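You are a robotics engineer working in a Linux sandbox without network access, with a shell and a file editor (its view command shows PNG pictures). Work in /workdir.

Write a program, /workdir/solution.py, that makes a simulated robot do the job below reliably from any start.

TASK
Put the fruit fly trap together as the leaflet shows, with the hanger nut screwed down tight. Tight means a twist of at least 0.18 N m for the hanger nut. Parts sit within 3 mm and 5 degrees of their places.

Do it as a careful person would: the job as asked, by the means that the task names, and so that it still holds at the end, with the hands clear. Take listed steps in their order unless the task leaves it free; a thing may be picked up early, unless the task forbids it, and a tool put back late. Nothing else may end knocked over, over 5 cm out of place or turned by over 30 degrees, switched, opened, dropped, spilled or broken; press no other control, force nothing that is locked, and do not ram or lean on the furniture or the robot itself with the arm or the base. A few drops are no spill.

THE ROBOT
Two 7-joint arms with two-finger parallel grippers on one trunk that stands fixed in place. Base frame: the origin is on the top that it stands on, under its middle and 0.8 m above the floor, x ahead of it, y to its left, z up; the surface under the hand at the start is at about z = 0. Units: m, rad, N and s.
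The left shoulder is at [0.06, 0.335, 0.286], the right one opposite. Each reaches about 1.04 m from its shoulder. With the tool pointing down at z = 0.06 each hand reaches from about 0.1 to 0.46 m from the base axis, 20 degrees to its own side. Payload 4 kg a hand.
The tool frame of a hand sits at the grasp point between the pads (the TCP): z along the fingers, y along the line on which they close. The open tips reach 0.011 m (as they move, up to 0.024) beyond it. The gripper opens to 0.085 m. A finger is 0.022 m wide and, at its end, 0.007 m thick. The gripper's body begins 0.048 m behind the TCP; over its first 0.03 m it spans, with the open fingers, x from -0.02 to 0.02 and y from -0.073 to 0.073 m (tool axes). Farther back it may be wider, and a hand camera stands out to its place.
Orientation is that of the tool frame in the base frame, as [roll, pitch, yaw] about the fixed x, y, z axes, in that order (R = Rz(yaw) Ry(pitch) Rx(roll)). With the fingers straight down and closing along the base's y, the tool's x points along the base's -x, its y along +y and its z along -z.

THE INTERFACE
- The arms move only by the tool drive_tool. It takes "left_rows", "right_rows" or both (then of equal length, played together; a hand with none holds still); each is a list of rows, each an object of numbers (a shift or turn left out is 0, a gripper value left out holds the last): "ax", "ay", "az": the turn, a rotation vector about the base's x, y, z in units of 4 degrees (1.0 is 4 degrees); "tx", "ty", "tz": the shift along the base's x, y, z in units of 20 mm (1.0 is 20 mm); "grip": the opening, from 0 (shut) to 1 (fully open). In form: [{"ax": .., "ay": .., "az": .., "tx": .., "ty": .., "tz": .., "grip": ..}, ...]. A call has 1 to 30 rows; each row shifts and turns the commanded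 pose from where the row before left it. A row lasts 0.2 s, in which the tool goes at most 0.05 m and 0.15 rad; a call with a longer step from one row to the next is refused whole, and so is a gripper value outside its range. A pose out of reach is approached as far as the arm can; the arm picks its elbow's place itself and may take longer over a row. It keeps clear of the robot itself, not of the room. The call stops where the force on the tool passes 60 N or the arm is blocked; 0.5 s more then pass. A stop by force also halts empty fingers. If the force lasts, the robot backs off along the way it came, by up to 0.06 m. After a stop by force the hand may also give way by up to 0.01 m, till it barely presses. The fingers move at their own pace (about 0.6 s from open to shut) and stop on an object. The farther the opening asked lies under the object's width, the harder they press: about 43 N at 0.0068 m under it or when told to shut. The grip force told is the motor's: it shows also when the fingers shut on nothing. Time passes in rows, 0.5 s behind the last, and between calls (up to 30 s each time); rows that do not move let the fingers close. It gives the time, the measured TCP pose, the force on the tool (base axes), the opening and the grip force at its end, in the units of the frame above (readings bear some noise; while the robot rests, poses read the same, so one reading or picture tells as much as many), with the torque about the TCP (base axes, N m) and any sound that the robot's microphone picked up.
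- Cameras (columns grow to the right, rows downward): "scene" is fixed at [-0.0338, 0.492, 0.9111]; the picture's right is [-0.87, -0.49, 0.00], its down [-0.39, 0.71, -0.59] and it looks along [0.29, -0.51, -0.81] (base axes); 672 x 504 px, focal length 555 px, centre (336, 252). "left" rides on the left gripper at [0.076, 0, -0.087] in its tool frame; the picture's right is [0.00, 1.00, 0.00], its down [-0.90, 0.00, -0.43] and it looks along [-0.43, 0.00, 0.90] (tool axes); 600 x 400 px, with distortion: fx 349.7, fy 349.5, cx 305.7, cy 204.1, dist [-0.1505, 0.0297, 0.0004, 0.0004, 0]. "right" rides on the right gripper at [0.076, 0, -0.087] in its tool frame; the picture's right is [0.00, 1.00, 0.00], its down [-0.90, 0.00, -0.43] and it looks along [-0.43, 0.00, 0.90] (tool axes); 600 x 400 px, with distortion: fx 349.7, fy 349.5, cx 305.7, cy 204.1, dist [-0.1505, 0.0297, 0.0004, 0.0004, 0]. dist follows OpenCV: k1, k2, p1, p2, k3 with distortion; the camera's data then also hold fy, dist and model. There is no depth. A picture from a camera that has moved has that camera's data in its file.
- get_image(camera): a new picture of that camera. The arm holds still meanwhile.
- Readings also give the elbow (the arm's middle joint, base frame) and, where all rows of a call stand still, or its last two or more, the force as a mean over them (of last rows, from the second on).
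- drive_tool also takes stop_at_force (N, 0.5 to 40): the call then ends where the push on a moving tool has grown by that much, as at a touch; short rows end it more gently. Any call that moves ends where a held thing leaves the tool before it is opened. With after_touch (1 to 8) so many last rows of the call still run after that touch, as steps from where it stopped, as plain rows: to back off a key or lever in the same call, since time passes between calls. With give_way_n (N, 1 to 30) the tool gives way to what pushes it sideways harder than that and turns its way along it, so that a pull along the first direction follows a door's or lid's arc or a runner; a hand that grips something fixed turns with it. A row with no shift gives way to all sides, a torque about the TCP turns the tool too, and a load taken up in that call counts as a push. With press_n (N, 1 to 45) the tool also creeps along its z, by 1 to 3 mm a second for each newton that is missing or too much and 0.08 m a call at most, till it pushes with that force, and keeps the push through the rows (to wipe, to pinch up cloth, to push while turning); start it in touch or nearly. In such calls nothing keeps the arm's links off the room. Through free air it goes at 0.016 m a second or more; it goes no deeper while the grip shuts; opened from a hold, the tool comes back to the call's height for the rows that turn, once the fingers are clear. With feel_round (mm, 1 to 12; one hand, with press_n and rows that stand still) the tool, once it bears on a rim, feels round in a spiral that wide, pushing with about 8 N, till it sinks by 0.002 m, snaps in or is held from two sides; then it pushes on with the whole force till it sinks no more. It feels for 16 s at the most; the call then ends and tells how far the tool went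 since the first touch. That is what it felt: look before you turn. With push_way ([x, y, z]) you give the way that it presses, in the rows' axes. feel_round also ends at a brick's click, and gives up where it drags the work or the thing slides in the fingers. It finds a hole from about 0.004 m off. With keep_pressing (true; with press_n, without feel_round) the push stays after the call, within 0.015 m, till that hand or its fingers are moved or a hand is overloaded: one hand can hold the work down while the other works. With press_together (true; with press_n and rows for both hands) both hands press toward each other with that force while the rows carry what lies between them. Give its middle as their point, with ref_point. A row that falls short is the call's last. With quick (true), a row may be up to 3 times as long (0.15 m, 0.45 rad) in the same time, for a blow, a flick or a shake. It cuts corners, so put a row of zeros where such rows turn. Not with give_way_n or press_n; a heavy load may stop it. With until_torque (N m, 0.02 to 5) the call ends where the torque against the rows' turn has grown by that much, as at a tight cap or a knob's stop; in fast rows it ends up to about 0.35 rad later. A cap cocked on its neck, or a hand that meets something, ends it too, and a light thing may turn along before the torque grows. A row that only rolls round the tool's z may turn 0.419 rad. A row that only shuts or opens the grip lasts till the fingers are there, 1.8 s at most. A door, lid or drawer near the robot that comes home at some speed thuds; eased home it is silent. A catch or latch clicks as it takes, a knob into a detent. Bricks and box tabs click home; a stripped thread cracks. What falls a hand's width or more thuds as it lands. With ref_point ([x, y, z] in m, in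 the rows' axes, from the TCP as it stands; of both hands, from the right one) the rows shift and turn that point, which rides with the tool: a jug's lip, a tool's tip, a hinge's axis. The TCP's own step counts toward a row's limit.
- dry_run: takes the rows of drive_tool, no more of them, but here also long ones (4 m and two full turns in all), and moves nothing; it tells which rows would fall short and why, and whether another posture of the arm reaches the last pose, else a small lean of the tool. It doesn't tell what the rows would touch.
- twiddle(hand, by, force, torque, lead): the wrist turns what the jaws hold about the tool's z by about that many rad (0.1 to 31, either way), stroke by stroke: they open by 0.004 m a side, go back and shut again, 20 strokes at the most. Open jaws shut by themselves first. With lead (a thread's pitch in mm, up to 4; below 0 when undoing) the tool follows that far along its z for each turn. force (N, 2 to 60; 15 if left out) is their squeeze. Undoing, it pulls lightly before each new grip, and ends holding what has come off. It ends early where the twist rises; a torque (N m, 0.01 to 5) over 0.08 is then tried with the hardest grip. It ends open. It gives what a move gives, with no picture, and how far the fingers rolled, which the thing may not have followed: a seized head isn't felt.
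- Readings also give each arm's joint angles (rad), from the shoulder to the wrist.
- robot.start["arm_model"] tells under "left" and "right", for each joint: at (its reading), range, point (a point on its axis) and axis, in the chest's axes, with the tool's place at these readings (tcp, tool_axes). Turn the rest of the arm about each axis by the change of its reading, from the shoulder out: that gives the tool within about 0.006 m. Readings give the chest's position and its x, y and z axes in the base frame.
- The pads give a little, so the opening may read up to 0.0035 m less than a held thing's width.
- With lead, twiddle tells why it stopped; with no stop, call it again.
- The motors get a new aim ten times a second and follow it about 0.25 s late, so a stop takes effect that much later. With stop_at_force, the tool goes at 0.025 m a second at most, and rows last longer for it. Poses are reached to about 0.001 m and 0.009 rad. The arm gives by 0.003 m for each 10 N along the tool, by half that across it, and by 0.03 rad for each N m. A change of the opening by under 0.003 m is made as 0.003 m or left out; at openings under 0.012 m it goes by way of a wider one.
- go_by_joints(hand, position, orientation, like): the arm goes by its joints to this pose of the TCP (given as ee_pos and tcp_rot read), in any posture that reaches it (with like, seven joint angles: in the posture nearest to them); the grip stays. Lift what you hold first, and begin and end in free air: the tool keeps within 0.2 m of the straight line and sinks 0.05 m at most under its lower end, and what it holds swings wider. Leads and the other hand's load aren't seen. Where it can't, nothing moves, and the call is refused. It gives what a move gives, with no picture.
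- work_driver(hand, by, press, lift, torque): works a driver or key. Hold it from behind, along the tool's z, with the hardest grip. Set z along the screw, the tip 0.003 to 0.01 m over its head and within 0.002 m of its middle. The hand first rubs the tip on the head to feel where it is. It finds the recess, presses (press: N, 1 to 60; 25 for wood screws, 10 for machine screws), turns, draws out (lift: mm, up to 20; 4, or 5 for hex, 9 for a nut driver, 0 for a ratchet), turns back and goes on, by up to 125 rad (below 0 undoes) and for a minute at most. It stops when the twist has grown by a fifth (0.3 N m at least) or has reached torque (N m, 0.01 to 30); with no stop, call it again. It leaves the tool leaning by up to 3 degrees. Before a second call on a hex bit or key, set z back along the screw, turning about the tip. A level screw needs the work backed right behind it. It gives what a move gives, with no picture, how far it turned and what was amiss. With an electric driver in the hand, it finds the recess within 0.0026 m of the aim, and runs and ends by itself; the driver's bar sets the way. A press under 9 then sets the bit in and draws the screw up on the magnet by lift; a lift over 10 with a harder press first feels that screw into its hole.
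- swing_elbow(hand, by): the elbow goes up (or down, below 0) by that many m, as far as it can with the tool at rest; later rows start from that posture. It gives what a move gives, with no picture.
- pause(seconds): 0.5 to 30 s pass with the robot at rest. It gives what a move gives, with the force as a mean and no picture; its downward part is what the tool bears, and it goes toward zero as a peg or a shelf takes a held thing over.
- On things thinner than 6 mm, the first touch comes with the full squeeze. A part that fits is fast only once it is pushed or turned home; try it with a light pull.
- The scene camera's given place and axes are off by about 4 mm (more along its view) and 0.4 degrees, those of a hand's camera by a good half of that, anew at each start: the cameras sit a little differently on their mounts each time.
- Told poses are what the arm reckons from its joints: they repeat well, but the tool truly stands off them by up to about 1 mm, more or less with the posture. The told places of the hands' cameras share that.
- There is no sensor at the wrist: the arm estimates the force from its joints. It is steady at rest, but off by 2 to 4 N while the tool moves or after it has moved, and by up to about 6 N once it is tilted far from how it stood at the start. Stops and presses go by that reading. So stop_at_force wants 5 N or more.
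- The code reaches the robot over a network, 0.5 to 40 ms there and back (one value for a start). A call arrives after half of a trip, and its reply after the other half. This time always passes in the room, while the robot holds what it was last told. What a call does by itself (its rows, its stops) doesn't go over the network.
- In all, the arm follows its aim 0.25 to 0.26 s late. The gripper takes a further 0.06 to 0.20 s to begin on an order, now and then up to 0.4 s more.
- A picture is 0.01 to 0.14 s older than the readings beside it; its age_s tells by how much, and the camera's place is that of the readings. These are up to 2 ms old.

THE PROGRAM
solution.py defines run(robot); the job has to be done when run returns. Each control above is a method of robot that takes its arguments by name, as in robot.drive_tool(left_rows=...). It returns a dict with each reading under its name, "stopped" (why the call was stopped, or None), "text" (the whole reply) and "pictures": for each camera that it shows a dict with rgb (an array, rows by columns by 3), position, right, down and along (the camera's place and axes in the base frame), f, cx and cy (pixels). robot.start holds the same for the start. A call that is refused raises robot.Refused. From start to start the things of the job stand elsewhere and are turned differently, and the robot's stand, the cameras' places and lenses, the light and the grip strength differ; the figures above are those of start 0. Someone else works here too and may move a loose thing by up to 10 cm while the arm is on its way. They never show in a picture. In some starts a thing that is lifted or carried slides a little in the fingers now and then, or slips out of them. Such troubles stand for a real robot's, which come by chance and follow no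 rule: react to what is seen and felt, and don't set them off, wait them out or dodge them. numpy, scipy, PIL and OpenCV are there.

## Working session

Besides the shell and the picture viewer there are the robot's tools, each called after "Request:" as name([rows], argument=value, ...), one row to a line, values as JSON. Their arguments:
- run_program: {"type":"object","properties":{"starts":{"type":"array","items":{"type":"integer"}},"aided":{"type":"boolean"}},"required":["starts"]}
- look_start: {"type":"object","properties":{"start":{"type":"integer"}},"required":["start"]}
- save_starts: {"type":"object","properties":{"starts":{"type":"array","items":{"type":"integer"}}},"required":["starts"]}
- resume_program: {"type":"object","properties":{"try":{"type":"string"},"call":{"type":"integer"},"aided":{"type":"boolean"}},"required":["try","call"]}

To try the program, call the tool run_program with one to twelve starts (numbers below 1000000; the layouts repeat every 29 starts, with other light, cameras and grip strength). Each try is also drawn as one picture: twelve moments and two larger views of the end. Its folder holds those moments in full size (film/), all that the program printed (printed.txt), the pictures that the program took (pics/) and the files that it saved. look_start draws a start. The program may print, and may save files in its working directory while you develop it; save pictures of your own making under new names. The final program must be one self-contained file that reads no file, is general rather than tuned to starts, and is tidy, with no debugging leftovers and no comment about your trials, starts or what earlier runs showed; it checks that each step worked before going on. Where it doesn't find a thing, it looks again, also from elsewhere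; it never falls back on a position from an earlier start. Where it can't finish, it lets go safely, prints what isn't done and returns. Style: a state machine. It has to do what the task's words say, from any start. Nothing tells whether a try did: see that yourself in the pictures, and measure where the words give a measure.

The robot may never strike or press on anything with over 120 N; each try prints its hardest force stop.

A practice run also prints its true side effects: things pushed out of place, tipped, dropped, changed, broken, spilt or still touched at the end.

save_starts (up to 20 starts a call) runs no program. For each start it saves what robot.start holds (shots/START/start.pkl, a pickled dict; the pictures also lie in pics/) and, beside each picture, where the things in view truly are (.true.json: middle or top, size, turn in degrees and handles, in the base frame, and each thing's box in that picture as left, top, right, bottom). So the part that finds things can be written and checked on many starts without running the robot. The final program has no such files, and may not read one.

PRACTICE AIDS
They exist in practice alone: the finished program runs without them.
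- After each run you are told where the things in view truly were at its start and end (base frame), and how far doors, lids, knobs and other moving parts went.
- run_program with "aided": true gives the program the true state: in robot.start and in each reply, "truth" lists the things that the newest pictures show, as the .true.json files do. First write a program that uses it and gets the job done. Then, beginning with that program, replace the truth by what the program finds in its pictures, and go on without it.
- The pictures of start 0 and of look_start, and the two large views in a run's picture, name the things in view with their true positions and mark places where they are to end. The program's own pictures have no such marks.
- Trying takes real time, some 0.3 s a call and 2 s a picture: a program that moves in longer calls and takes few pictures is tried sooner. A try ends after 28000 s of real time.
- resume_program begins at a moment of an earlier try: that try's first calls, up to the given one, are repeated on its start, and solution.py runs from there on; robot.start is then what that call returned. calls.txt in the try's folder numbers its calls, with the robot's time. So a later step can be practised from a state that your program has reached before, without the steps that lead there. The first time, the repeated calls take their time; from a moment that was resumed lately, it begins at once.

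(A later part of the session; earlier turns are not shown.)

```bash
cd /workdir && cat src/c_vision.py src/d_find.py
```

```text
# ---------------------------------------------------------------- seeing

# A finger as boxes: half thickness, from and to outward of its pad, from and to behind its tip.
FINGER_BOXES = np.array([(12, -0.5, 9.5, 45, -1.5), (12, 0, 16, 45, 10), (15, 0, 25, 62, 37), (12, 15, 38, 90, 45),
                         (12, 30, 58, 95, 52), (21, -1, 22, 95, 52)]) * MM


def told_camera(picture):
    return Pose(np.array(picture["position"]), np.column_stack([picture[k] for k in ("right", "down", "along")]))


class Sight:
    """What a hand's camera takes in from one place, with its own fingers in the way."""

    def __init__(self, picture, camera, hand, opening):
        self.picture, self.camera, self.hand, self.opening = picture, camera, hand, opening
        self.focal = np.array([picture["f"], picture.get("fy", picture["f"])])
        self.centre = np.array([picture["cx"], picture["cy"]]) - 0.5
        self.lens = np.array(picture.get("dist", np.zeros(5)), float)
        self.size = np.array(picture["rgb"].shape[1::-1])
        self.hidden = np.zeros(self.size[::-1], np.uint8)

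    def without(self, things):
        """The same sight, less the parts of the picture that these (shape, pose) pairs cover."""
        rest = copy.copy(self)
        rest.hidden = self.hidden.copy()
        for shape, pose in things:
            pixels = self.project(pose.place(shape.ring_points)).astype(np.int32)
            for section in np.unique(shape.ring_section[shape.ring_material != MATERIALS.index("clear")]):
                hull = cv2.convexHull(pixels[shape.ring_section == section])
                cv2.fillConvexPoly(rest.hidden, hull, 1)
                cv2.polylines(rest.hidden, [hull], True, 1, 8)
        return rest

    def project(self, points):
        seen = (points - self.camera.p) @ self.camera.R
        x, y = np.moveaxis(seen[..., :2] / np.maximum(seen[..., 2:], 0.01), -1, 0)
        k1, k2, p1, p2, k3 = self.lens
        r2 = np.minimum(x * x + y * y, 2.0)
        gain = 1 + r2 * (k1 + r2 * (k2 + r2 * k3))
        bent = [x * gain + 2 * p1 * x * y + p2 * (r2 + 2 * x * x), y * gain + p1 * (r2 + 2 * y * y) + 2 * p2 * x * y]
        return np.stack(bent, -1) * self.focal + self.centre

    def shows(self, points):
        """Which points lie in the picture and not behind a finger."""
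        pixels = self.project(points)
        seen = ((pixels > 4) & (pixels < self.size - 5)).all(-1) & (sample(self.hidden, pixels) == 0)
        eye, ends = (self.camera.p - self.hand.p) @ self.hand.R, (points - self.hand.p) @ self.hand.R
        half, tip = self.opening / 2, fingertip(self.opening)
        for side in (-1, 1):
            for thick, inner, outer, back, front in FINGER_BOXES:
                box = np.array([(-thick, side * (half + inner), tip - back), (thick, side * (half + outer), tip - front)])
                with np.errstate(divide="ignore", invalid="ignore"):
                    a, b = ((corner - eye) / (ends - eye) for corner in box)
                seen &= np.minimum(a, b).max(-1) > np.minimum(np.maximum(a, b).min(-1), 1.05)
        return seen

    def edges_of(self, shape, pose):
        """The shape's visible edge points, their normals in the picture and the tints across them."""
        outline = shape.outline((self.camera.p - pose.p) @ pose.R)
        points = pose.place(outline.points)
        seen = self.shows(points)
        along = unit(self.project(points + 1e-4 * outline.tangents @ pose.R.T) - self.project(points))
        return outline.points[seen], (along[:, ::-1] * (-1, 1))[seen], outline.tints[seen]


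class View(Sight):
    """A sight with its picture."""

    def __init__(self, picture, camera, hand, opening):
        super().__init__(picture, camera, hand, opening)
        rgb = picture["rgb"].astype(np.float32)
        cast = np.median((rgb[::4, ::4] + 1) / (rgb[::4, ::4].mean(2, keepdims=True) + 1), axis=(0, 1))
        self.smooth = cv2.GaussianBlur(rgb / np.clip(cast, 0.9, 1.1), (0, 0), 0.7)
        self.lifted = 20 * np.sqrt(self.smooth + 5)

    def contrast(self, pixels, normals, tints, reach):
        """The expected kind of colour step across each edge point, in grey levels."""
        a, b = (sample(self.lifted, pixels + s * reach * normals) for s in (-1, 1))
        step = b - a
        plain = 0.6 * np.linalg.norm(step, axis=-1)
        return np.where(tints.any(-1), np.maximum((step * tints).sum(-1), 0), plain)


def sample(image, pixels):
    grid = pixels.reshape(-1, pixels.shape[-2], 2).astype(np.float32)
    values = cv2.remap(image, grid, None, cv2.INTER_LINEAR, borderMode=cv2.BORDER_REPLICATE)
    return values.reshape(pixels.shape[:-1] + image.shape[2:])


def strength(contrast):
    return contrast ** 2 / (contrast ** 2 + 7.0 ** 2)


def nearest_edges(view, pixels, normals, tints, spread):
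    """Along each normal, the distance to the likeliest edge and that edge's strength."""
    offsets = np.arange(-2.5 * spread - 1, 2.5 * spread + 1.01, 0.5)
    line = pixels[:, None] + offsets[:, None] * normals[:, None]
    sideways = (normals[:, ::-1] * (-1, 1))[:, None]
    profile = sum(view.contrast(line + s * sideways, normals[:, None], tints[:, None], 0.9) for s in (-1, 0, 1)) / 3
    before, here, after = profile[:, :-2], profile[:, 1:-1], profile[:, 2:]
    merit = np.sqrt(here) * ((here >= before) & (here > after)) * np.exp(-0.5 * (offsets[1:-1] / spread) ** 2)
    best = np.arange(len(pixels)), merit.argmax(1)
    fraction = 0.25 * (before - after)[best] / np.minimum((before - 2 * here + after)[best], -1e-6)
    return offsets[1:-1][best[1]] + np.clip(fraction, -0.25, 0.25), strength(here[best]) * (merit[best] > 0)


# support: the share of the outline that has an edge under it.  evidence: also grows with the
# outline's length.  mount: how the camera sits off its told place, where that was left free.
Fit = namedtuple("Fit", "pose support evidence mount", defaults=(None,))
NOTHING = Fit(None, 0.0, -np.inf)


def fit(views, shape, pose, slack, frame=np.eye(3), spreads=(4, 3, 2, 1.5, 1, 1)):
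    """Moves the pose till the outline lies on the pictures' edges.

    slack gives how far it may be off: three shifts (m) and three turns (degrees) in `frame`,
    and after them, to calibrate the camera, the same for its mount.
    """
    scale = np.reshape(slack, (-1, 2, 3)) * [[1], [math.pi / 180]]
    count, pivot = scale.size, pose.at(shape.height / 2)

    def moved(change):
        (shift, spin), *mount = scale * change.reshape(scale.shape)
        spin = turn(frame @ spin)
        return (Pose(pivot + frame @ shift + spin @ (pose.p - pivot), spin @ pose.R),
                *(Pose(shift, turn(spin)) for shift, spin in mount))

    def apparent(view, poses, mounts=None):
        return poses if mounts is None else view.camera @ (view.camera @ mounts).inverse() @ poses

    change = np.zeros(count)
    for spread in spreads:
        found = []
        trials = [stacked(poses) for poses in zip(*map(moved, change + 0.01 * np.eye(count + 1, count, -1)))]
        for view in views:
            poses = apparent(view, *trials)
            points, normals, tints = view.edges_of(shape, poses.pick(0))
            if len(points):
                pixels = view.project(poses.place(points))
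                slopes = ((pixels[1:] - pixels[0]) * normals).sum(-1).T / 0.01
                found.append(np.column_stack([*nearest_edges(view, pixels[0], normals, tints, spread),
                                              np.where(tints.any(1), 1.0, 0.5), slopes]))
        if sum(map(len, found)) < 15:
            return NOTHING._replace(pose=pose)
        found = np.vstack(found)
        (offsets, strengths, worth), slopes = found[:, :3].T, found[:, 3:]
        step = np.zeros(count)
        for _ in range(4):
            agree = strengths * worth / (1 + ((offsets - slopes @ step) / (0.6 * spread)) ** 2) ** 2
            weighted = slopes.T * agree * 300 * len(views) / worth.sum() / spread
            step = np.linalg.solve(weighted @ slopes + np.eye(count), weighted @ offsets - change)
        change += step
    backed = strengths * np.exp(-0.5 * (offsets - slopes @ step) ** 2)
    best, *mount = moved(change)
    return Fit(best, np.average(backed, weights=worth), worth @ (backed - 0.3), *mount)


# ---------------------------------------------------------------- finding

CELL = 0.0015


def shift_grid(across, step, axes=np.eye(3)[:2]):
    line = np.arange(-math.ceil(across / step), math.ceil(across / step) + 1) * step
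    return np.stack(np.meshgrid(line, line), -1).reshape(-1, 2) @ axes


def scan(views, shape, pose, across, axes=np.eye(3)[:2]):
    """The best of the places near this pose, the turn left as it is."""
    pixel = min(np.linalg.norm(pose.p - view.camera.p) / view.focal[0] for view in views)
    shifts, supports = shift_grid(across, 2.2 * pixel, axes), []
    for view in views:
        points, normals, tints = view.edges_of(shape, pose)
        if len(points) >= 15:
            thinned = slice(None, None, len(points) // 200 + 1)
            pixels = view.project(pose.place(points[thinned]) + shifts[:, None])
            contrast = view.contrast(pixels, normals[thinned], tints[thinned], 1.5)
            supports.append(np.average(strength(contrast / 2), 1, np.where(tints[thinned].any(1), 1.0, 0.5)))
    if not supports:
        return NOTHING._replace(pose=pose)
    support = np.mean(supports, 0)
    return Fit(pose.shifted(shifts[support.argmax()]), support.max(), 0.0)


def ring_kernel(inner, outer):
    reach = math.ceil(outer / CELL)
    x, y = np.mgrid[-reach:reach + 1, -reach:reach + 1] * CELL
    ring = (np.hypot(x, y) >= inner) & (np.hypot(x, y) <= outer)
    return (ring / ring.sum()).astype(np.float32), np.arctan2(y, x).astype(np.float32)


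def cue_map(rgb, seen, cue):
    """How much each cell of a picture from straight above looks like the middle of a part."""
    grey = rgb.mean(2)
    if cue.kind == "rings":
        dx, dy = (cv2.Sobel(grey, cv2.CV_32F, *order, scale=0.25) for order in ((0, 1), (1, 0)))
        edge, way = strength(np.hypot(dx, dy)) * seen, 2 * np.arctan2(dy, dx)
        ring, bearing = ring_kernel(cue.inner, cue.outer)
        return 2 * sum(cv2.filter2D(edge * wave(way), -1, ring * wave(2 * bearing)) for wave in (np.cos, np.sin))
    if cue.kind == "dark":
        level = np.log(grey + 10)
        disc = (ring_kernel(0, 1.5 * cue.outer)[0] > 0).astype(np.uint8)
        likely = np.clip(cv2.morphologyEx(level, cv2.MORPH_BLACKHAT, disc) / 0.7, 0, 1.3)
    else:
        chroma = rgb - grey[..., None]
        hue = unit(chroma) @ unit(np.array(TINTS[cue.kind]) - np.mean(TINTS[cue.kind]))
        likely = np.clip((hue - 0.75) / 0.15, 0, 1) * np.clip(np.linalg.norm(chroma, axis=2) / (grey + 30) / 0.12 - 0.5, 0, 1)
    return cv2.GaussianBlur((likely * seen).astype(np.float32), (0, 0), 0.5 * cue.outer / CELL)


def likely_places(views, cue, bench, low, high):
    """A few places between these corners where the cue is strongest."""
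    xs, ys = (np.arange(a - 0.04, b + 0.04, CELL) for a, b in zip(low, high))
    cells = np.stack(np.meshgrid(xs, ys, [BOARD_TOP + cue.level], indexing="ij"), -1)[:, :, 0]
    seen = [cv2.resize(view.shows(cells[::3, ::3]).astype(np.float32), cells.shape[1::-1]) for view in views]
    heat = sum(cue_map(sample(view.smooth, view.project(cells)), mask, cue) for view, mask in zip(views, seen))
    heat /= np.maximum(cv2.GaussianBlur(sum(seen), (0, 0), 0.5 * cue.outer / CELL), 1)
    peaks = (heat == cv2.dilate(heat, np.ones((15, 15)))) & (heat > 0.2)
    peaks &= ((cells[..., :2] > low) & (cells[..., :2] < high)).all(-1)
    peaks[peaks] = bench.may_hold(cells[peaks])
    order = np.argsort(-heat[peaks])[:4]
    return cells[peaks][order[heat[peaks][order] > 0.5 * heat[peaks].max(initial=0)]]


def resting(shape, axes, xy, level):
    """The pose in which a shape with these axes rests on the level, its middle over xy."""
    middle = axes[:, 2] * shape.height / 2
    return Pose(np.r_[xy[:2] - middle[:2], level - (shape.ring_points @ axes[2]).min()], axes)


def resting_axes(part):
    """The ways in which a part may lie about."""
    for tilt in part.tilts:
        ends = 180 if part.two_ended and tilt == 90 else 360
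        for bearing in range(0, ends, 15 if tilt == 90 else 45) if tilt % 180 else (0,):
            for spin in range(0, 180, 60 if tilt else 30) if part.shape.eye else (0,):
                yield euler("ZYZ", bearing, tilt, spin)


def measure(views, part, pose, bench):
    """Fits a part freely, and again on its foot or flank where it may well rest like that."""
    spin = 20 if part.shape.eye else 0.01
    tilt = 8 if len(part.tilts) > 1 else 0.3
    free = fit(views, part.shape, pose, (0.004, 0.004, 0.004, tilt, tilt, spin), pose.R)
    middle, now = free.pose.at(part.shape.height / 2), free.pose.tilt()
    rest = 90 * round(now / 90)
    if abs(rest - now) > 20:
        return free
    hinge = unit(np.cross(UP, free.pose.R[:, 2]))
    rested = resting(part.shape, turn(hinge * math.radians(rest - now)) @ free.pose.R, middle, bench.level(middle))
    if rest == 90:
        frame = np.column_stack([rested.R[:, 2], np.cross(UP, rested.R[:, 2]), UP])
        flat = fit(views, part.shape, rested, (0.004, 0.004, 0.0003, spin, 0.1, 8), frame)
    else:
        flat = fit(views, part.shape, rested, (0.004, 0.004, 0.0003, 0.01, 0.01, spin))
    return flat if flat.support > 0.8 * free.support else free


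def examine(views, part, place, bench):
    """The best account of the part at about this place, however it may lie."""
    views = [view for view in views if view.shows(place + shift_grid(part.shape.radius, 0.005)).mean() > 0.4]
    if not views:
        return NOTHING
    tried, ray = [], place - np.mean([view.camera.p for view in views], 0)
    for axes in resting_axes(part):
        pose = resting(part.shape, axes, place, bench.level(place))
        slip = ray * (pose.at(part.cue.level)[2] - place[2]) / ray[2]
        tried.append(scan(views, part.shape, pose.shifted(slip * (1, 1, 0)), 0.014))
    chosen = [tried[0]] + sorted(tried[1:], key=lambda found: -found.support)[:6]
    fits = [measure(views, part, found.pose, bench) for found in chosen]
    best = max(fits, key=lambda found: found.support * (1.1 if found.pose.tilt() % 90 < 1 or found.pose.tilt() % 90 > 89 else 1))
    share = max(view.shows(best.pose.place(part.shape.ring_points)).mean() for view in views)
    return best._replace(support=best.support * min(share / 0.7, 1) * (1 if len(views) > 1 else 0.85))


def search(views, part, bench, low, high):
    """The best account of the part anywhere between these corners."""
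    fits = (examine(views, part, place, bench) for place in likely_places(views, part.cue, bench, low, high))
    return max(fits, key=lambda found: found.support, default=NOTHING)


def on_the_rod(views, part, trap):
    """The best account of the part on its seat or stuck above it, the seat given the benefit of the doubt."""
    spins = range(0, 180, 30) if part.shape.eye else (0,)
    slack = (0.002, 0.002, 0.003, 2, 2, 15 if part.shape.eye else 0.01)
    fits = [fit(views, part.shape, Pose(trap.at(part.seat + lift), euler("z", spin)), slack)
            for lift in (0, 0.006, 0.012) for spin in spins]
    return max(fits, key=lambda found: found.support * (1.15 if abs(found.pose.p - trap.at(part.seat))[2] < 0.003 else 1))


def board_middle(views, guess):
    """Where the board's outline, dark against the bench, fits best near this guess."""
    middle, shifts = np.r_[guess[:2], BOARD_TOP], np.arange(-0.11, 0.11, 0.002)
    for axis in (0, 1):
        across, along = np.eye(3)[axis], np.eye(3)[1 - axis]
        lines = middle + np.linspace(-0.9, 0.9, 40)[:, None] * BOARD_HALF[1 - axis] * along + shifts[:, None, None] * across
        score = np.zeros(len(shifts))
        for view in views:
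            for side in (-1, 1):
                inner, outer = (lines + side * (BOARD_HALF[axis] + gap) * across for gap in (-0.004, 0.004))
                dark, light = (np.log(sample(view.smooth, view.project(line)).mean(-1) + 10) for line in (inner, outer))
                score += (np.clip(light - dark, 0, 0.4) * view.shows(inner) * view.shows(outer)).sum(1)
        middle += across * np.average(shifts, weights=score >= 0.9 * score.max())
    return middle[:2]
```

```bash
cd /workdir && cat dev.py build.sh ed.py t8.py t15.py t17.py
```

```text
# ================================================================ DEV ONLY
import pickle as _pk, time as _tm, builtins as _bi, traceback as _tb, sys as _sys
_LOG = open("log.txt", "w")
_TN = {"base": "trap base", "sleeve": "trap sleeve"}
_D = dict(n=0, pic=0, t=0.0, truth={}, job=None, last=None, limit=1500, real=3600, t0=_tm.time())
def log(*a): _bi.print(f"[{_D['n']:3d} {_D['t']:5.0f}]", *a, file=_LOG, flush=True)
def print(*a): _bi.print(*a); log("PRINT", *a)
def mm(v): return np.round(np.asarray(v, float) * 1e3, 1).tolist()
class _Limit(BaseException): pass
class _Proxy:
    def __init__(s, r): s._r = r; s.start = r.start; s.Refused = r.Refused
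    def __getattr__(s, name):
        def call(**k):
            try: r = getattr(s._r, name)(**k)
            except s._r.Refused as e: _D['n'] += 1; log("REFUSED", name, str(e)[:150]); raise
            if r.get('t', 0) > _D['limit'] or _tm.time() - _D['t0'] > _D['real']: raise _Limit('dev time limit')
            _D['n'] += 1; _D['t'] = r.get('t', _D['t']); _D['last'] = r
            for t in r.get('truth') or []: _D['truth'][t['name']] = dict(t, at=_D['t'])
            h = k.get('hand') or k.get('camera') or ('left' if 'left_rows' in k else 'right')
            o = {a: b for a, b in k.items() if a in ('stop_at_force', 'press_n', 'until_torque')}
            rows = k.get(h + '_rows') or [{}]
            if name != 'get_image' and (r['stopped'] or o or 'grip' in rows[0] or 'sound' in r['text'] or name == 'go_by_joints'):
                R = Rotation.from_euler('xyz', r[h + '_tcp_rot']).as_matrix()
                snd = [l for l in r['text'].split('\n') if 'sound' in l]
                log('  ', name[:5], h[0], o or '', 'grip' * ('grip' in rows[0]), mm(r[h + '_ee_pos']), 'h%.0f' % heading_of(R), 'F', r[h + '_contact_force'], 'Tz', r[h + '_torque'][2], 'op', r[h + '_opening'], (r['stopped'] or '')[:110], *snd)
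            return r
        return call
_look = Arm.look
def _dlook(self):
    v = _look(self); j = _D['job']; _D['pic'] += 1; v.id = _D['pic']
    import zlib
    pic = dict(v.picture); pic['rgb'] = cv2.imencode('.png', pic['rgb'])[1].tobytes()
    _pk.dump(dict(picture=pic, camera=tuple(v.camera), hand=tuple(v.hand), opening=v.opening, arm=self.name, state=_D.get('state'), part=j.todo[0].name, call=_D['n'],
                  held=j.hold and tuple(j.hold.held), board=j.bench.board, things={k: tuple(p) for k, (s, p) in j.bench.things.items()}, done=[p.name for p in ORDER if p not in j.todo],
                  truth=_D['last'].get('truth')), open('v%03d.pkl' % v.id, 'wb'))
    return v
Arm.look = _dlook
def _err(name, pose, shape):
    t = _D['truth'].get(_TN.get(name, name))
    if not t or pose is None or t['at'] < _D['t'] - 60: return ''
    return 'ERR %s tilt %.0f/%s' % (mm(pose.at(shape.height / 2) - t['centre']), pose.tilt(), t.get('tilt'))
_search = search
def search(views, part, *a):
    r = _search(views, part, *a)
    if r.pose is not None and r.support > 0.2: log('  search', [v.id for v in views], part.name, 'sup %.2f' % r.support, mm(r.pose.at(part.shape.height / 2)), 't%.0f' % r.pose.tilt(), _err(part.name, r.pose, part.shape))
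    return r
_fit = fit
def fit(views, shape, pose, *a, **k):
    r = _fit(views, shape, pose, *a, **k); who = _sys._getframe(1); name = who.f_code.co_name
    if name == '<genexpr>': name = who.f_back.f_code.co_name
    if name == '<listcomp>': name = who.f_back.f_code.co_name
    if name not in ('measure', 'examine') and not (name == 'on_the_rod' and r.support < 0.4):
        p = next((p for p in (BASE,) + ORDER if p.shape is shape), BASE)
        log('  fit', name, [v.id for v in views], p.name, 'sup %.2f' % r.support, mm(r.pose.p), 'd', mm(r.pose.p - pose.p), 't%.1f' % r.pose.tilt(), _err(p.name, r.pose, p.shape), '' if r.mount is None else 'mount %s %s' % (mm(r.mount.p), mm(Rotation.from_matrix(r.mount.R).as_rotvec())))
    return r
def _wrap(name):
    f = getattr(Job, name)
    def g(self):
        _D['state'] = name; c = self.choice
        log('STATE', name, self.todo[0].name if self.todo else '', c.arm.name, c.grip.lean if c.grip else '', 'cost %.1f' % c.cost, 'cpu %.0f real %.0f' % (_tm.process_time(), _tm.time() - _D['t0']), 'board', mm(self.bench.board) if name == 'approach' else '')
        try: return f(self)
        except (Trouble, self.robot.Refused): raise
        except Exception: log('BUG', _tb.format_exc()); raise
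    setattr(Job, name, g)
for _s in State:
    if _s is not State.DONE: _wrap(_s.name.lower())
def run(robot):
    job = _D['job'] = Job(_Proxy(robot))
    log('clock', _tm.strftime('%H:%M:%S'))
    for t in robot.start.get('truth') or []: _D['truth'][t['name']] = dict(t, at=0.0)
    try:
        _setup(job)
        job.run()
    except _Limit: log('LIMIT'); _bi.print('DEV LIMIT')
    except Exception: log(_tb.format_exc()); raise
def _setup(job): pass
cat src/*.py > trap.py
cat trap.py dev.py $1 > solution.py
def sub(f,a,b):
    f='/workdir/'+f; s=open(f).read(); assert s.count(a)==1,(f,s.count(a),a); open(f,'w').write(s.replace(a,b))
def between(f,a,b,new):
    f='/workdir/'+f; s=open(f).read(); i=s.index(a); j=s.index(b,i) if b else len(s); open(f,'w').write(s[:i]+new+s[j:])
from vt import *
import time,sys,types
def truth(s):
    T={}
    for f in glob.glob(f'shots/{s}/pics/*.true.json'): T.update({t['name']:t for t in json.load(open(f))['things']})
    return T
def world(s,rng):
    T=truth(s); st=pickle.load(open(f'shots/{s}/start.pkl','rb')); rb=types.SimpleNamespace(start=st)
    arms=[Arm(rb,'left'),Arm(rb,'right')]; b=Bench(); b.board=np.array((T.get('trap work board') or T.get('trap base') or {'centre':[.235,.005]})['centre'][:2])
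    b.things['base']=(BASE.shape,Pose(np.r_[b.board,.015],np.eye(3)))
    for n,p in PT.items():
        if n in T and p is not BASE:
            t=T[n]; c=np.array(t['centre'])
            R=euler('ZYZ',rng.uniform(0,360),90,rng.uniform(0,180)) if t['tilt'] and p is NUT else euler('ZY',t['yaw']-90,90) if t['tilt']==90 else euler('ZY',180,t['tilt']) if t['tilt'] else np.eye(3)
            b.things[p.name]=(p.shape,Pose(c-R[:,2]*p.shape.height/2,R))
    return arms,b,Planner(arms,b)
def d(c): return f"{c.cost:.1f} {c.arm.name[0]} g{c.grip.lean if c.grip else ''} h{heading_of(c.hand.R):.0f}" if c.cost<np.inf else 'NONE'
if __name__=='__main__':
  for s in range(int(sys.argv[1]),int(sys.argv[2])):
    arms,b,P=world(s,np.random.default_rng(s)); o=f'{s}:'; t0=time.time()
    for p in ORDER:
        if p.name not in b.things: continue
        pose=b.things[p.name][1]; o+=' | '+p.name.split()[-1][:3]
        for k in range(4):
            c=P.pickup(p,pose); o+=' '+d(c)
            if c.cost==np.inf: break
            if c.grip in p.grips and P.at_rod(c.arm,p,c.grip,c.held).cost<np.inf: break
            e=P.set_down(c.arm,p,c.grip,c.held)
            if e.cost==np.inf: o+=' NOSPOT'; break
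            pose=e.hand@c.held; o+=f' >({pose.p[0]:.2f},{pose.p[1]:.2f},t{pose.tilt():.0f})'
        del b.things[p.name]
    print(o,f'{time.time()-t0:.0f}s',flush=True)
"""why a real pose has no grasp"""
from t8 import *
def real(run,i):
    v=lv(f'runs/{run}/v{i:03d}.pkl'); s=int(run.split('start')[1])%29
    arms,b,P=world(s,np.random.default_rng(0)); b.board=v.d['board']
    BY={p.name:p for p in (BASE,)+ORDER}
    b.things={k:(BY[k].shape,Pose(*p)) for k,p in v.d['things'].items()}
    b.things['base']=(Shape(*BASE.shape.sections,*[x for n in v.d['done'] for x in BY[n].shape.raised(BY[n].seat)]),b.trap())
    return arms,b,P,v
if __name__=='__main__':
  for run,i,part,j in (('027_start18',87,NUT,86),('027_start2',89,NUT,88),('027_start14',37,RING,36)):
    arms,b,P,v=real(run,i); w=lv(f'runs/{run}/v{j:03d}.pkl'); t=w.truth[part.name]
    pose=examine([w],part,np.array(t['centre']),b).pose; b.things[part.name]=(part.shape,pose)
    print(run,pose.at(.018).round(3),pose.R[:,2].round(2),'eye normal',pose.R[:,1].round(2)); pickle.dump(tuple(pose),open(f'pose_{run}.pkl','wb'))
    for grip in part.grips+part.handling:
        spins=HEADINGS+math.degrees(math.atan2(pose.R[2,1],pose.R[2,0]))*(pose.tilt()>2); hands=pose@grip_frames(grip,spins); hands=hands.pick(np.abs(hands.R[:,2,1])<.3)
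        balls=np.vstack([hand_balls(o) for o in (grip.width,grip.opening)]); c=hands.place(balls[:,:3]); room=b.room(c,balls[:,3],(part.name,)); head=b.headroom(c,balls[:,3])
        ok=(head>0)&(room>-.01)
        for k in np.flatnonzero(ok)[:6]:
            h=hands.pick([k]); print('  lean',grip.lean,'h%.0f'%heading_of(h.R[0]),'z',h.R[0,:,2].round(2),'room %.0f head %.0f'%(room[k]*1e3,head[k]*1e3),[(a.chain.solve(h)[1].round(1)[0],a.chain.solve(a.high(h))[1].round(1)[0]) for a in arms])
"""held fits: list big changes of the true held pose"""
from vt import *
import re,sys
TN={'sleeve':'trap sleeve'}; BY={p.name:p for p in ORDER}
def cases(pat):
    for f in sorted(glob.glob(f'runs/{pat}/log.txt')):
        ids=sorted({int(i) for i in re.findall(r'fit measure_held \[(\d+)\]',open(f).read())})
        for i in ids:
            d=pickle.load(open(f.replace('log.txt',f'v{i:03d}.pkl'),'rb')); t=[t for t in d['truth'] or [] if t['name']==TN.get(d['part'],d['part'])]
            if t and d['held']: yield f.replace('log.txt',f'v{i:03d}.pkl'),d,t[0]
if __name__=='__main__':
    for f,d,t in cases(sys.argv[1]):
        p=BY[d['part']]; hand=Pose(*d['hand']); pose=hand@Pose(*d['held']); e=(np.array(t['centre'])-pose.at(p.shape.height/2))*1e3
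        if np.linalg.norm(e)>3.5 or abs(t['tilt']-pose.tilt())>3: print(f[5:-4],d['state'],d['part'],'true-prior',e.round(1),'tool',(e@hand.R).round(1),'tilt %.0f/%s'%(pose.tilt(),t['tilt']))
```

```bash
cd /workdir && cp -r src src_027 && cat mock.py vt.py && grep -h "fit on_the_rod\|STATE inspect\|PRINT" runs/027_start0/log.txt | head -50
```

```text
"""dev: kinematic stand-in for the robot; tests the state machine's logic. usage: mock.py start [event...]"""
import sys,os,importlib.util,types
from t8 import *
COL={'red':(200,60,55),'green':(70,130,80),'yellow':(210,180,40),'purple':(140,70,160),'black':(50,50,50),'steel':(190,190,190),'grid':(55,55,55),'clear':(0,0,0),'ground':(0,0,0)}
COLS=np.array([COL[m] for m in MATERIALS],float)
def cloud(sh):
    P=[]
    for r0,z0,r1,z1 in zip(sh.r0,sh.z0,sh.r1,sh.z1):
        s=np.linspace(0,1,int(np.hypot(r1-r0,z1-z0)/.001)+2)[:,None]; a=np.linspace(0,2*np.pi,120); r=r0+s*(r1-r0)
        P.append(np.stack([r*np.cos(a),r*np.sin(a),z0+s*(z1-z0)+0*a],-1).reshape(-1,3))
    if sh.eye:
        a,b=np.meshgrid(np.linspace(0,6.28,60),np.linspace(0,6.28,12)); r=.0085+.0023*np.cos(b)
        P.append(np.stack([r*np.cos(a),.0023*np.sin(b),.026+r*np.sin(a)],-1).reshape(-1,3))
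    return np.vstack(P)
CL={p.name:cloud(p.shape) for p in ORDER}; BY={p.name:p for p in (BASE,)+ORDER}; TN={'base':'trap base','sleeve':'trap sleeve'}
class Refused(Exception): pass
class Mock:
    Refused=Refused
    def __init__(s,n,events):
        s.rng=np.random.default_rng(n); s.arms,s.b,_=world(n%29,s.rng); s.start=pickle.load(open(f'shots/{n%29}/start.pkl','rb')); s.events=events
        s.P={k:v[1] for k,v in s.b.things.items()}
        for p,xy in ((NUT,(.03,.35)),(RING,(-.08,-.33)),(HOLDER,(.045,-.343)),(STRAINER,(0,-.25)),(SHIELD,(.01,.263))):
            if p.name not in s.P: s.P[p.name]=resting(p.shape,euler('ZYZ',40,90*(p is NUT),20),s.b.board+xy,.015)
        s.A={a.name:a for a in s.arms}; s.op={h:.085 for h in s.A}; s.held={}; s.t=0; s.on=set(); s.turns=0; s.tz=0; s.count={}
        s.err={h:Pose(s.rng.normal(size=3)*.0022,turn(s.rng.normal(size=3)*.004)) for h in s.A}
        l=s.start['pictures']['left']; s.rays={}
    def reply(s,stopped=None,**k):
        r=dict(t=s.t,stopped=stopped,text='',**k)
        for h,a in s.A.items(): r.update({h+'_ee_pos':a.pose.p.round(4).tolist(),h+'_tcp_rot':Rotation.from_matrix(a.pose.R).as_euler('xyz').tolist(),h+'_joint angles':a.joints.tolist(),h+'_opening':round(s.op[h],4),h+'_contact_force':[0,0,0],h+'_torque':[0,0,round(s.tz+s.rng.normal()*.08,2)]})
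        return r
    def fire(s,kind,name):
        k=f'{kind}:{name.split()[-1]}'; s.count[k]=s.count.get(k,0)+1; return f'{k}:{s.count[k]}' in s.events
    def drop(s,name,tilt=0):
        p=BY[name]; c=s.P[name].p+np.r_[s.rng.normal(size=2)*.01,0]; s.P[name]=resting(p.shape,euler('ZYZ',30,tilt,0),c,s.b.level(c)); print('** dropped',name,c.round(3))
    def free(s,h,pose):
        if h not in s.held: return True
        name,rel=s.held[h]; p=BY[name]; q=pose@rel; B=s.P['base']; e=np.linalg.norm((q.p-B.p)[:2]); z=q.p[2]-B.p[2]; seat=p.seat+(max(.007-s.turns/360*.00125,0) if p is NUT else 0)
        if z>.157: s.on.discard(name)
        elif p is SLEEVE and e<.03:
            if z<(seat if e<.0018 else .0355): return False
            if z<.035: s.on.add(name)
        elif name in s.on: return z>=seat-1e-4
        elif e<.0015: s.on.add(name); print('** threaded',name,'e %.2f'%(e*1e3))
        elif e<p.shape.radius: print('** miss',name,'e %.2f'%(e*1e3)); return False
        return q.place(p.shape.ring_points)[:,2].min()>s.b.level(q.p)-3e-4
    def put(s,h,pose):
        a=s.A[h]; old=a.pose; a.pose=pose
        if h in s.held:
            name,rel=s.held[h]; s.P[name]=pose@rel
            if name==NUT.name and name in s.on: s.turns+=wrapped(heading_of(old.R)-heading_of(pose.R))
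    def drive_tool(s,left_rows=None,right_rows=None,**o):
        h='left' if left_rows else 'right'; rows=left_rows or right_rows; a=s.A[h]; assert 1<=len(rows)<=30; s.t+=.5; s.tz=0
        for r in rows:
            d=np.array([r.get(k,0) for k in ('tx','ty','tz')])*.02; w=np.radians([r.get(k,0)*4 for k in ('ax','ay','az')])
            assert np.linalg.norm(d)<=.0501 and (np.linalg.norm(w)<=.1501 or (abs(unit(w)@a.pose.R[:,2])>.999 and not d.any())),r
            s.t+=max(.2,np.linalg.norm(d)/.025*('stop_at_force' in o)); n=int(np.linalg.norm(d)/.0004)+1 if d[2]<0 else 1
            for i in range(n):
                q=Pose(a.pose.p+d/n,turn(w/n)@a.pose.R)
                if d[2]<0 and not s.free(h,q): return s.reply('stopped: force'+('' if 'stop_at_force' in o else ' 60 N!!'))
                if d[2]>0: s.free(h,q)
                s.put(h,q)
            if w.any(): a.joints=a.chain.solve(stacked([a.pose]),a.joints[None])[0][0]
            if 'press_n' in o:
                while s.free(h,a.pose.shifted(-1e-4*UP)) and h in s.held: s.put(h,a.pose.shifted(-1e-4*UP))
                s.tz=min(max(s.turns-2016,0)*.011,.022*o['press_n'])
                if s.tz>o.get('until_torque',9): return s.reply('stopped: torque')
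            if 'grip' in r: s.grip(h,r['grip']*.085); s.t+=.5
            if h in s.held and d[2]>0:
                name=s.held[h][0]
                if s.fire('slip',name): del s.held[h]; s.op[h]=0; s.drop(name,90*(BY[name] in (NUT,RING))); return s.reply('stopped: left the tool')
                if s.fire('slide',name): s.held[h]=(name,Pose(np.array([.002,0,.003]),euler('y',5))@s.held[h][1]); print('** slid')
        j,st=a.chain.solve(stacked([a.pose]),a.joints[None]); a.joints=j[0]
        if st[0]==np.inf: print('** unreachable by rows',h,a.pose.p.round(3),a.joints.round(2))
        if 'stop_at_force' in o and h not in s.held:
            name=min(CL,key=lambda k:np.linalg.norm(s.P[k].p-a.pose.p))
            if s.fire('late',name): s.shove(name)
        return s.reply()
    def shove(s,name):
        s.b.things={k:(BY[k].shape,v) for k,v in s.P.items()}
        for i in range(999):
            d=np.r_[euler('z',s.rng.uniform(0,360))[:2,0]*s.rng.uniform(.04,.1),0]; c=s.P[name].p+d
            if (abs(c[:2]-s.b.board)<BOARD_HALF-.03).all() and s.b.room(c[None],BY[name].shape.radius,(name,*s.on))>.01: break
        for k in [name]+list(s.on)*(name=='base'): s.P[k]=s.P[k].shifted(d)
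        if name!='base': s.P[name]=resting(BY[name].shape,s.P[name].R,s.P[name].at(BY[name].shape.height/2),.015)
        print('** moved',name,d.round(3))
    def grip(s,h,w):
        a=s.A[h]
        if h in s.held and w>s.op[h]:
            name,_=s.held.pop(h); p=BY[name]; B=s.P['base']
            if name in s.on: s.P[name]=Pose(B.at(p.seat+(max(.007-s.turns/360*.00125,0) if p is NUT else 0)),euler('z',math.degrees(math.atan2(s.P[name].R[1,0],s.P[name].R[0,0]))))
            elif s.P[name].place(p.shape.ring_points)[:,2].min()>.019: s.drop(name)
        elif w<s.op[h]:
            for name,c in CL.items():
                q=(a.pose.inverse()@s.P[name]).place(c); tip=fingertip(.02); q=q[(abs(q[:,0])<.011)&(q[:,2]<tip)&(q[:,2]>tip-.037)&(abs(q[:,1])<s.op[h]/2+.002)]
                if len(q) and np.ptp(q[:,1])>w:
                    w=np.ptp(q[:,1]); rel=(a.pose.inverse()@s.P[name]).shifted(np.array([0,-(q[:,1].min()+q[:,1].max())/2,0])); s.held[h]=(name,rel); s.P[name]=a.pose@rel; break
        s.op[h]=w
    def go_by_joints(s,hand,position,orientation,like):
        a=s.A[hand]; q=Pose(np.array(position),Rotation.from_euler('xyz',orientation).as_matrix()); j,st=a.chain.solve(stacked([q]),np.array([like]))
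        if st[0]==np.inf: raise Refused('out of reach')
        T=a.chain.forward(a.joints+np.linspace(0,1,15)[:,None]*(j[0]-a.joints))[0]; balls=hand_balls(.085); room=s.b.room(T.place(balls[:,:3]),balls[:,3],tuple(CL)).min()
        if room<.005 or T.p[:,2].min()<.245: print('** swing',hand,'room %.3f low %.3f'%(room,T.p[:,2].min()),a.joints.round(1),j[0].round(1))
        s.t+=.5+np.abs(j[0]-a.joints).max()/.35; a.joints=j[0]; s.put(hand,q)
        name=min(s.P,key=lambda k:np.linalg.norm((s.P[k].p-q.p)[:2]) if k not in s.on and k!=s.held.get(hand,[0])[0] else 9)
        if s.fire('move',name): s.shove(name)
        return s.reply()
    def get_image(s,camera):
        a=s.A[camera]; p=dict(s.start['pictures'][camera]); told=a.pose@a.mount; cam=told@s.err[camera]; v=Sight(p,cam,a.pose,.085)
        if camera not in s.rays:
            g=np.stack(np.meshgrid(np.arange(600.),np.arange(400.)),-1).reshape(-1,1,2); K=np.array([[v.focal[0],0,v.centre[0]],[0,v.focal[1],v.centre[1]],[0,0,1]])
            s.rays[camera]=unit(np.c_[cv2.undistortPoints(g,K,v.lens).reshape(-1,2),np.ones(len(g))]).reshape(400,600,3)
        rays=s.rays[camera]@cam.R.T; depth=np.full((400,600),9.); g=cam.p+rays*((.015-cam.p[2])/np.minimum(rays[...,2:],-.01))
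        im=np.where(s.b.level(g)[...,None]>0,np.array([140.,140,130]),np.array([230.,225,215]))
        for name,pose in s.P.items():
            sh=BY[name].shape; w=pose.place(sh.ring_points)
            if (((w-cam.p)@cam.R)[:,2]<.02).any(): continue
            px=v.project(w); lo=np.clip(px.min(0)-3,0,(600,400)).astype(int); hi=np.clip(px.max(0)+3,0,(600,400)).astype(int); box=np.s_[lo[1]:hi[1],lo[0]:hi[0]]
            if (hi-lo).min()<1 or name=='sleeve': continue
            R=rays[box].reshape(-1,3)@pose.R; dd,ii=map(np.concatenate,zip(*[sh._hits((cam.p-pose.p)@pose.R,c,True) for c in np.array_split(R,len(R)//8000+1)])); dd=dd.reshape(depth[box].shape); ii=ii.reshape(dd.shape)
            m=dd<depth[box]; depth[box][m]=dd[m]; im[box][m]=COLS[sh.material[ii[m]]]*(.65+.35*np.abs(np.cos(sh.slope[ii[m]])))[:,None]
        im=im.astype(np.uint8)
        def line(w,col,th):
            px=v.project(w); ok=(np.linalg.norm(w-cam.p,axis=1)<sample(depth.astype(np.float32),px)+.003)&(((w-cam.p)@cam.R)[:,2]>.3*np.linalg.norm(w-cam.p,axis=1))
            for i in np.flatnonzero(ok[1:]&ok[:-1]): cv2.line(im,*(tuple((q*16).astype(int).tolist()) for q in px[i:i+2]),col,th,cv2.LINE_AA,4)
        t=np.linspace(0,6.29,90)
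        for z in (0,.068):
            w=s.P['sleeve'].place(np.c_[.0431*np.cos(t),.0431*np.sin(t),z+0*t]); line(w,(185,190,185),max(int(.0026*350/np.linalg.norm(w.mean(0)-cam.p)-.5),1))
        w=s.P[NUT.name].place(np.c_[.0085*np.cos(t),0*t,.026+.0085*np.sin(t)]); line(w,(30,30,30),max(int(.0046*350/np.linalg.norm(w.mean(0)-cam.p)-.5),1))
        p.update(rgb=np.clip(cv2.GaussianBlur(im,(0,0),.8)+s.rng.normal(size=im.shape)*2,0,255).astype(np.uint8),position=told.p,right=told.R[:,0],down=told.R[:,1],along=told.R[:,2])
        return s.reply(pictures={camera:p},truth=[dict(name=TN.get(k,k),centre=q.at(BY[k].shape.height/2),tilt=round(q.tilt())) for k,q in s.P.items()])
if __name__=='__main__':
    n=int(sys.argv[1]); m=Mock(n,sys.argv[2:]); spec=importlib.util.spec_from_file_location('sol','/workdir/solution.py'); os.makedirs(f'mk/{n}',exist_ok=True); os.chdir(f'mk/{n}')
    sol=importlib.util.module_from_spec(spec); spec.loader.exec_module(sol); sol.run(m); print(n,'t %.0f'%m.t,'on',len(m.on),'turns %.0f'%m.turns,'pics',sol._D['pic'],'calls',sol._D['n'],'cpu %.0f'%time.process_time())
import pickle,cv2,numpy as np,json,glob
from trap import *
CAM=Pose(np.array([0.076,0,-0.087]),np.column_stack([[0,1,0],[-0.9026,0,-0.4305],[-0.4305,0,0.9026]]))
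def mkview(p,opening=0.085,err=np.zeros(6)):
    cam=Pose(np.array(p['position']),np.column_stack([p[k] for k in ('right','down','along')]))
    return View(p,cam@Pose(err[:3],turn(err[3:])),cam@CAM.inverse(),opening)
def pv(f,opening=0.085,err=np.zeros(6)):
    r=pickle.load(open(f,'rb')); p=list(r['pictures'].values())[0]; v=mkview(p,opening,err); v.truth={t['name']:t for t in r.get('truth',[])}; v.cam=list(r['pictures'])[0]; return v
def overlay(v,shape,pose,size=440,gamma=0.7,box=None):
    pts,n,t=v.edges_of(shape,pose); px=v.project(pose.place(pts))
    allp=v.project(pose.place(np.vstack([shape.ring_points,[[0,0,shape.height]]]))) if box is None else box
    lo,hi=allp.min(0),allp.max(0); c=(lo+hi)/2; h=(hi-lo).max()/2+8; s=size/2/h
    M=np.array([[s,0,size/2-s*c[0]],[0,s,size/2-s*c[1]]])
    im=cv2.warpAffine((255*(v.picture['rgb'][:,:,::-1]/255.)**gamma).astype(np.uint8),M,(size,size),flags=cv2.INTER_CUBIC)
    for p,nn,tt in zip(px,n,t):
        q=M@np.r_[p,1]; cv2.circle(im,(int(q[0]*8),int(q[1]*8)),8,(0,255,255) if tt.any() else (255,255,0),-1,cv2.LINE_AA,3)
    return im
def sheet(ims,cols,out='v/a.png'):
    ims=list(ims); ims+= [0*ims[0]]*(-len(ims)%cols)
    cv2.imwrite(out,np.vstack([np.hstack(ims[i:i+cols]) for i in range(0,len(ims),cols)]))
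def label(im,s): cv2.putText(im,s,(3,13),0,0.42,(0,0,0),3); cv2.putText(im,s,(3,13),0,0.42,(255,255,255),1); return im
PT={'trap base':BASE,'strainer disc':STRAINER,'lure holder':HOLDER,'lure ring':RING,'trap sleeve':SLEEVE,'entry plate':PLATE,'rain shield':SHIELD,'hanger nut':NUT}
SH={k:p.shape for k,p in PT.items()}
def lv(f):
    d=pickle.load(open(f,'rb')); p=dict(d['picture']); p['rgb']=cv2.imdecode(np.frombuffer(p['rgb'],np.uint8),1)
    v=View(p,Pose(*d['camera']),Pose(*d['hand']),d['opening']); v.d=d; v.truth={t['name']:t for t in d['truth'] or []}; v.id=f; return v
def raw(v,scale=1,gamma=0.8):
    im=(255*(v.picture['rgb'][:,:,::-1]/255.)**gamma).astype(np.uint8); return cv2.resize(im,None,fx=scale,fy=scale,interpolation=cv2.INTER_AREA) if scale!=1 else im
[ 82   171] STATE inspect strainer disc right 37 cost 0.6 cpu 23 real 246 board 
[ 88   178]   fit on_the_rod [20, 21] strainer disc sup 0.53 [285.3, 6.3, 31.5] d [0.4, 0.4, 0.5] t0.4 ERR [-0.7, 0.2, 0.5] tilt 0/0 
[ 88   178]   fit on_the_rod [20, 21] strainer disc sup 0.49 [285.0, 6.2, 32.3] d [0.1, 0.3, -4.7] t0.5 ERR [-0.9, 0.1, 1.3] tilt 0/0 
[ 88   178] PRINT strainer disc: in place
[118   228] STATE inspect lure holder right 37 cost 0.3 cpu 28 real 327 board 
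[124   236]   fit on_the_rod [28, 29] lure holder sup 0.49 [285.2, 5.8, 57.7] d [0.2, -0.2, 2.7] t3.6 ERR [-0.4, 0.2, 2.7] tilt 4/0 
[124   236]   fit on_the_rod [28, 29] lure holder sup 0.49 [285.0, 5.8, 57.8] d [0.0, -0.2, -3.2] t4.0 ERR [-0.4, 0.2, 2.8] tilt 4/0 
[124   236]   fit on_the_rod [28, 29] lure holder sup 0.48 [282.7, 5.0, 62.2] d [-2.3, -1.0, -4.8] t5.1 ERR [-2.4, -0.7, 7.2] tilt 5/0 
[124   236] PRINT lure holder: in place
[155   292] STATE inspect lure ring right 55 cost 1.7 cpu 32 real 413 board 
[161   300]   fit on_the_rod [36, 37] lure ring sup 0.53 [285.1, 6.3, 57.0] d [0.1, 0.3, -1.0] t1.0 ERR [-0.1, 0.3, -1.0] tilt 1/180 
[161   300]   fit on_the_rod [36, 37] lure ring sup 0.53 [285.4, 6.4, 57.7] d [0.4, 0.4, -6.3] t1.7 ERR [-0.0, 0.3, -0.3] tilt 2/180 
[161   300]   fit on_the_rod [36, 37] lure ring sup 0.42 [285.2, 6.0, 68.6] d [0.2, -0.1, -1.4] t1.0 ERR [0.5, 0.1, 10.6] tilt 1/180 
[161   300] PRINT lure ring: in place
[190   346] STATE inspect sleeve right 22 cost 0.1 cpu 39 real 490 board 
[195   352]   fit on_the_rod [44, 45] sleeve sup 0.65 [286.0, 5.3, 44.3] d [1.0, -0.5, -0.7] t0.2 ERR [-0.1, 0.4, -0.7] tilt 0/0 
[195   352]   fit on_the_rod [44, 45] sleeve sup 0.64 [285.1, 5.4, 44.6] d [0.2, -0.4, -6.4] t0.6 ERR [-0.5, 0.4, -0.4] tilt 1/0 
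[195   352]   fit on_the_rod [44, 45] sleeve sup 0.46 [283.7, 4.9, 51.0] d [-1.3, -0.9, -6.0] t1.4 ERR [-1.5, -0.0, 6.0] tilt 1/0 
[195   352] PRINT sleeve: in place
[225   395] STATE inspect entry plate right 37 cost 0.2 cpu 44 real 561 board 
[231   402]   fit on_the_rod [52, 53] entry plate sup 0.72 [284.8, 6.5, 108.1] d [-0.1, -0.1, 1.1] t0.4 ERR [-0.3, 1.5, 1.1] tilt 0/0 
[231   402]   fit on_the_rod [52, 53] entry plate sup 0.72 [284.8, 6.5, 108.2] d [-0.1, -0.1, -4.8] t0.4 ERR [-0.3, 1.5, 1.2] tilt 0/0 
[231   402]   fit on_the_rod [52, 53] entry plate sup 0.72 [284.7, 6.4, 108.2] d [-0.1, -0.1, -10.8] t0.4 ERR [-0.4, 1.5, 1.2] tilt 0/0 
[231   402] PRINT entry plate: in place
[260   446] STATE inspect rain shield right 37 cost 0.2 cpu 50 real 635 board 
[266   452]   fit on_the_rod [60, 61] rain shield sup 0.57 [285.7, 6.0, 125.1] d [0.1, 0.0, 0.1] t0.5 ERR [-0.5, 1.1, 0.1] tilt 1/0 
[266   452]   fit on_the_rod [60, 61] rain shield sup 0.57 [285.7, 6.1, 125.2] d [0.1, 0.1, -5.8] t0.6 ERR [-0.5, 1.1, 0.2] tilt 1/0 
[266   452]   fit on_the_rod [60, 61] rain shield sup 0.56 [285.8, 6.0, 125.3] d [0.2, 0.0, -11.7] t0.9 ERR [-0.5, 1.1, 0.3] tilt 1/0 
[266   452] PRINT rain shield: in place
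[425   799] STATE inspect hanger nut left 0 cost 0.0 cpu 65 real 1484 board 
[432   807]   fit on_the_rod [78, 79] hanger nut sup 0.53 [293.5, -0.3, 160.7] d [-0.5, -0.1, -0.3] t1.5 ERR [0.9, 1.0, -0.9] tilt 1/0 
[432   807]   fit on_the_rod [78, 79] hanger nut sup 0.44 [294.0, 0.3, 161.3] d [-0.0, 0.5, 0.3] t2.9 ERR [0.4, 0.6, -0.3] tilt 3/0 
[432   807]   fit on_the_rod [78, 79] hanger nut sup 0.41 [294.3, 0.4, 165.0] d [0.4, 0.5, -2.0] t1.5 ERR [1.8, 1.3, 3.4] tilt 2/0 
[432   807] PRINT hanger nut: in place
[435   819] PRINT The trap is together and the hanger nut is tight.
```

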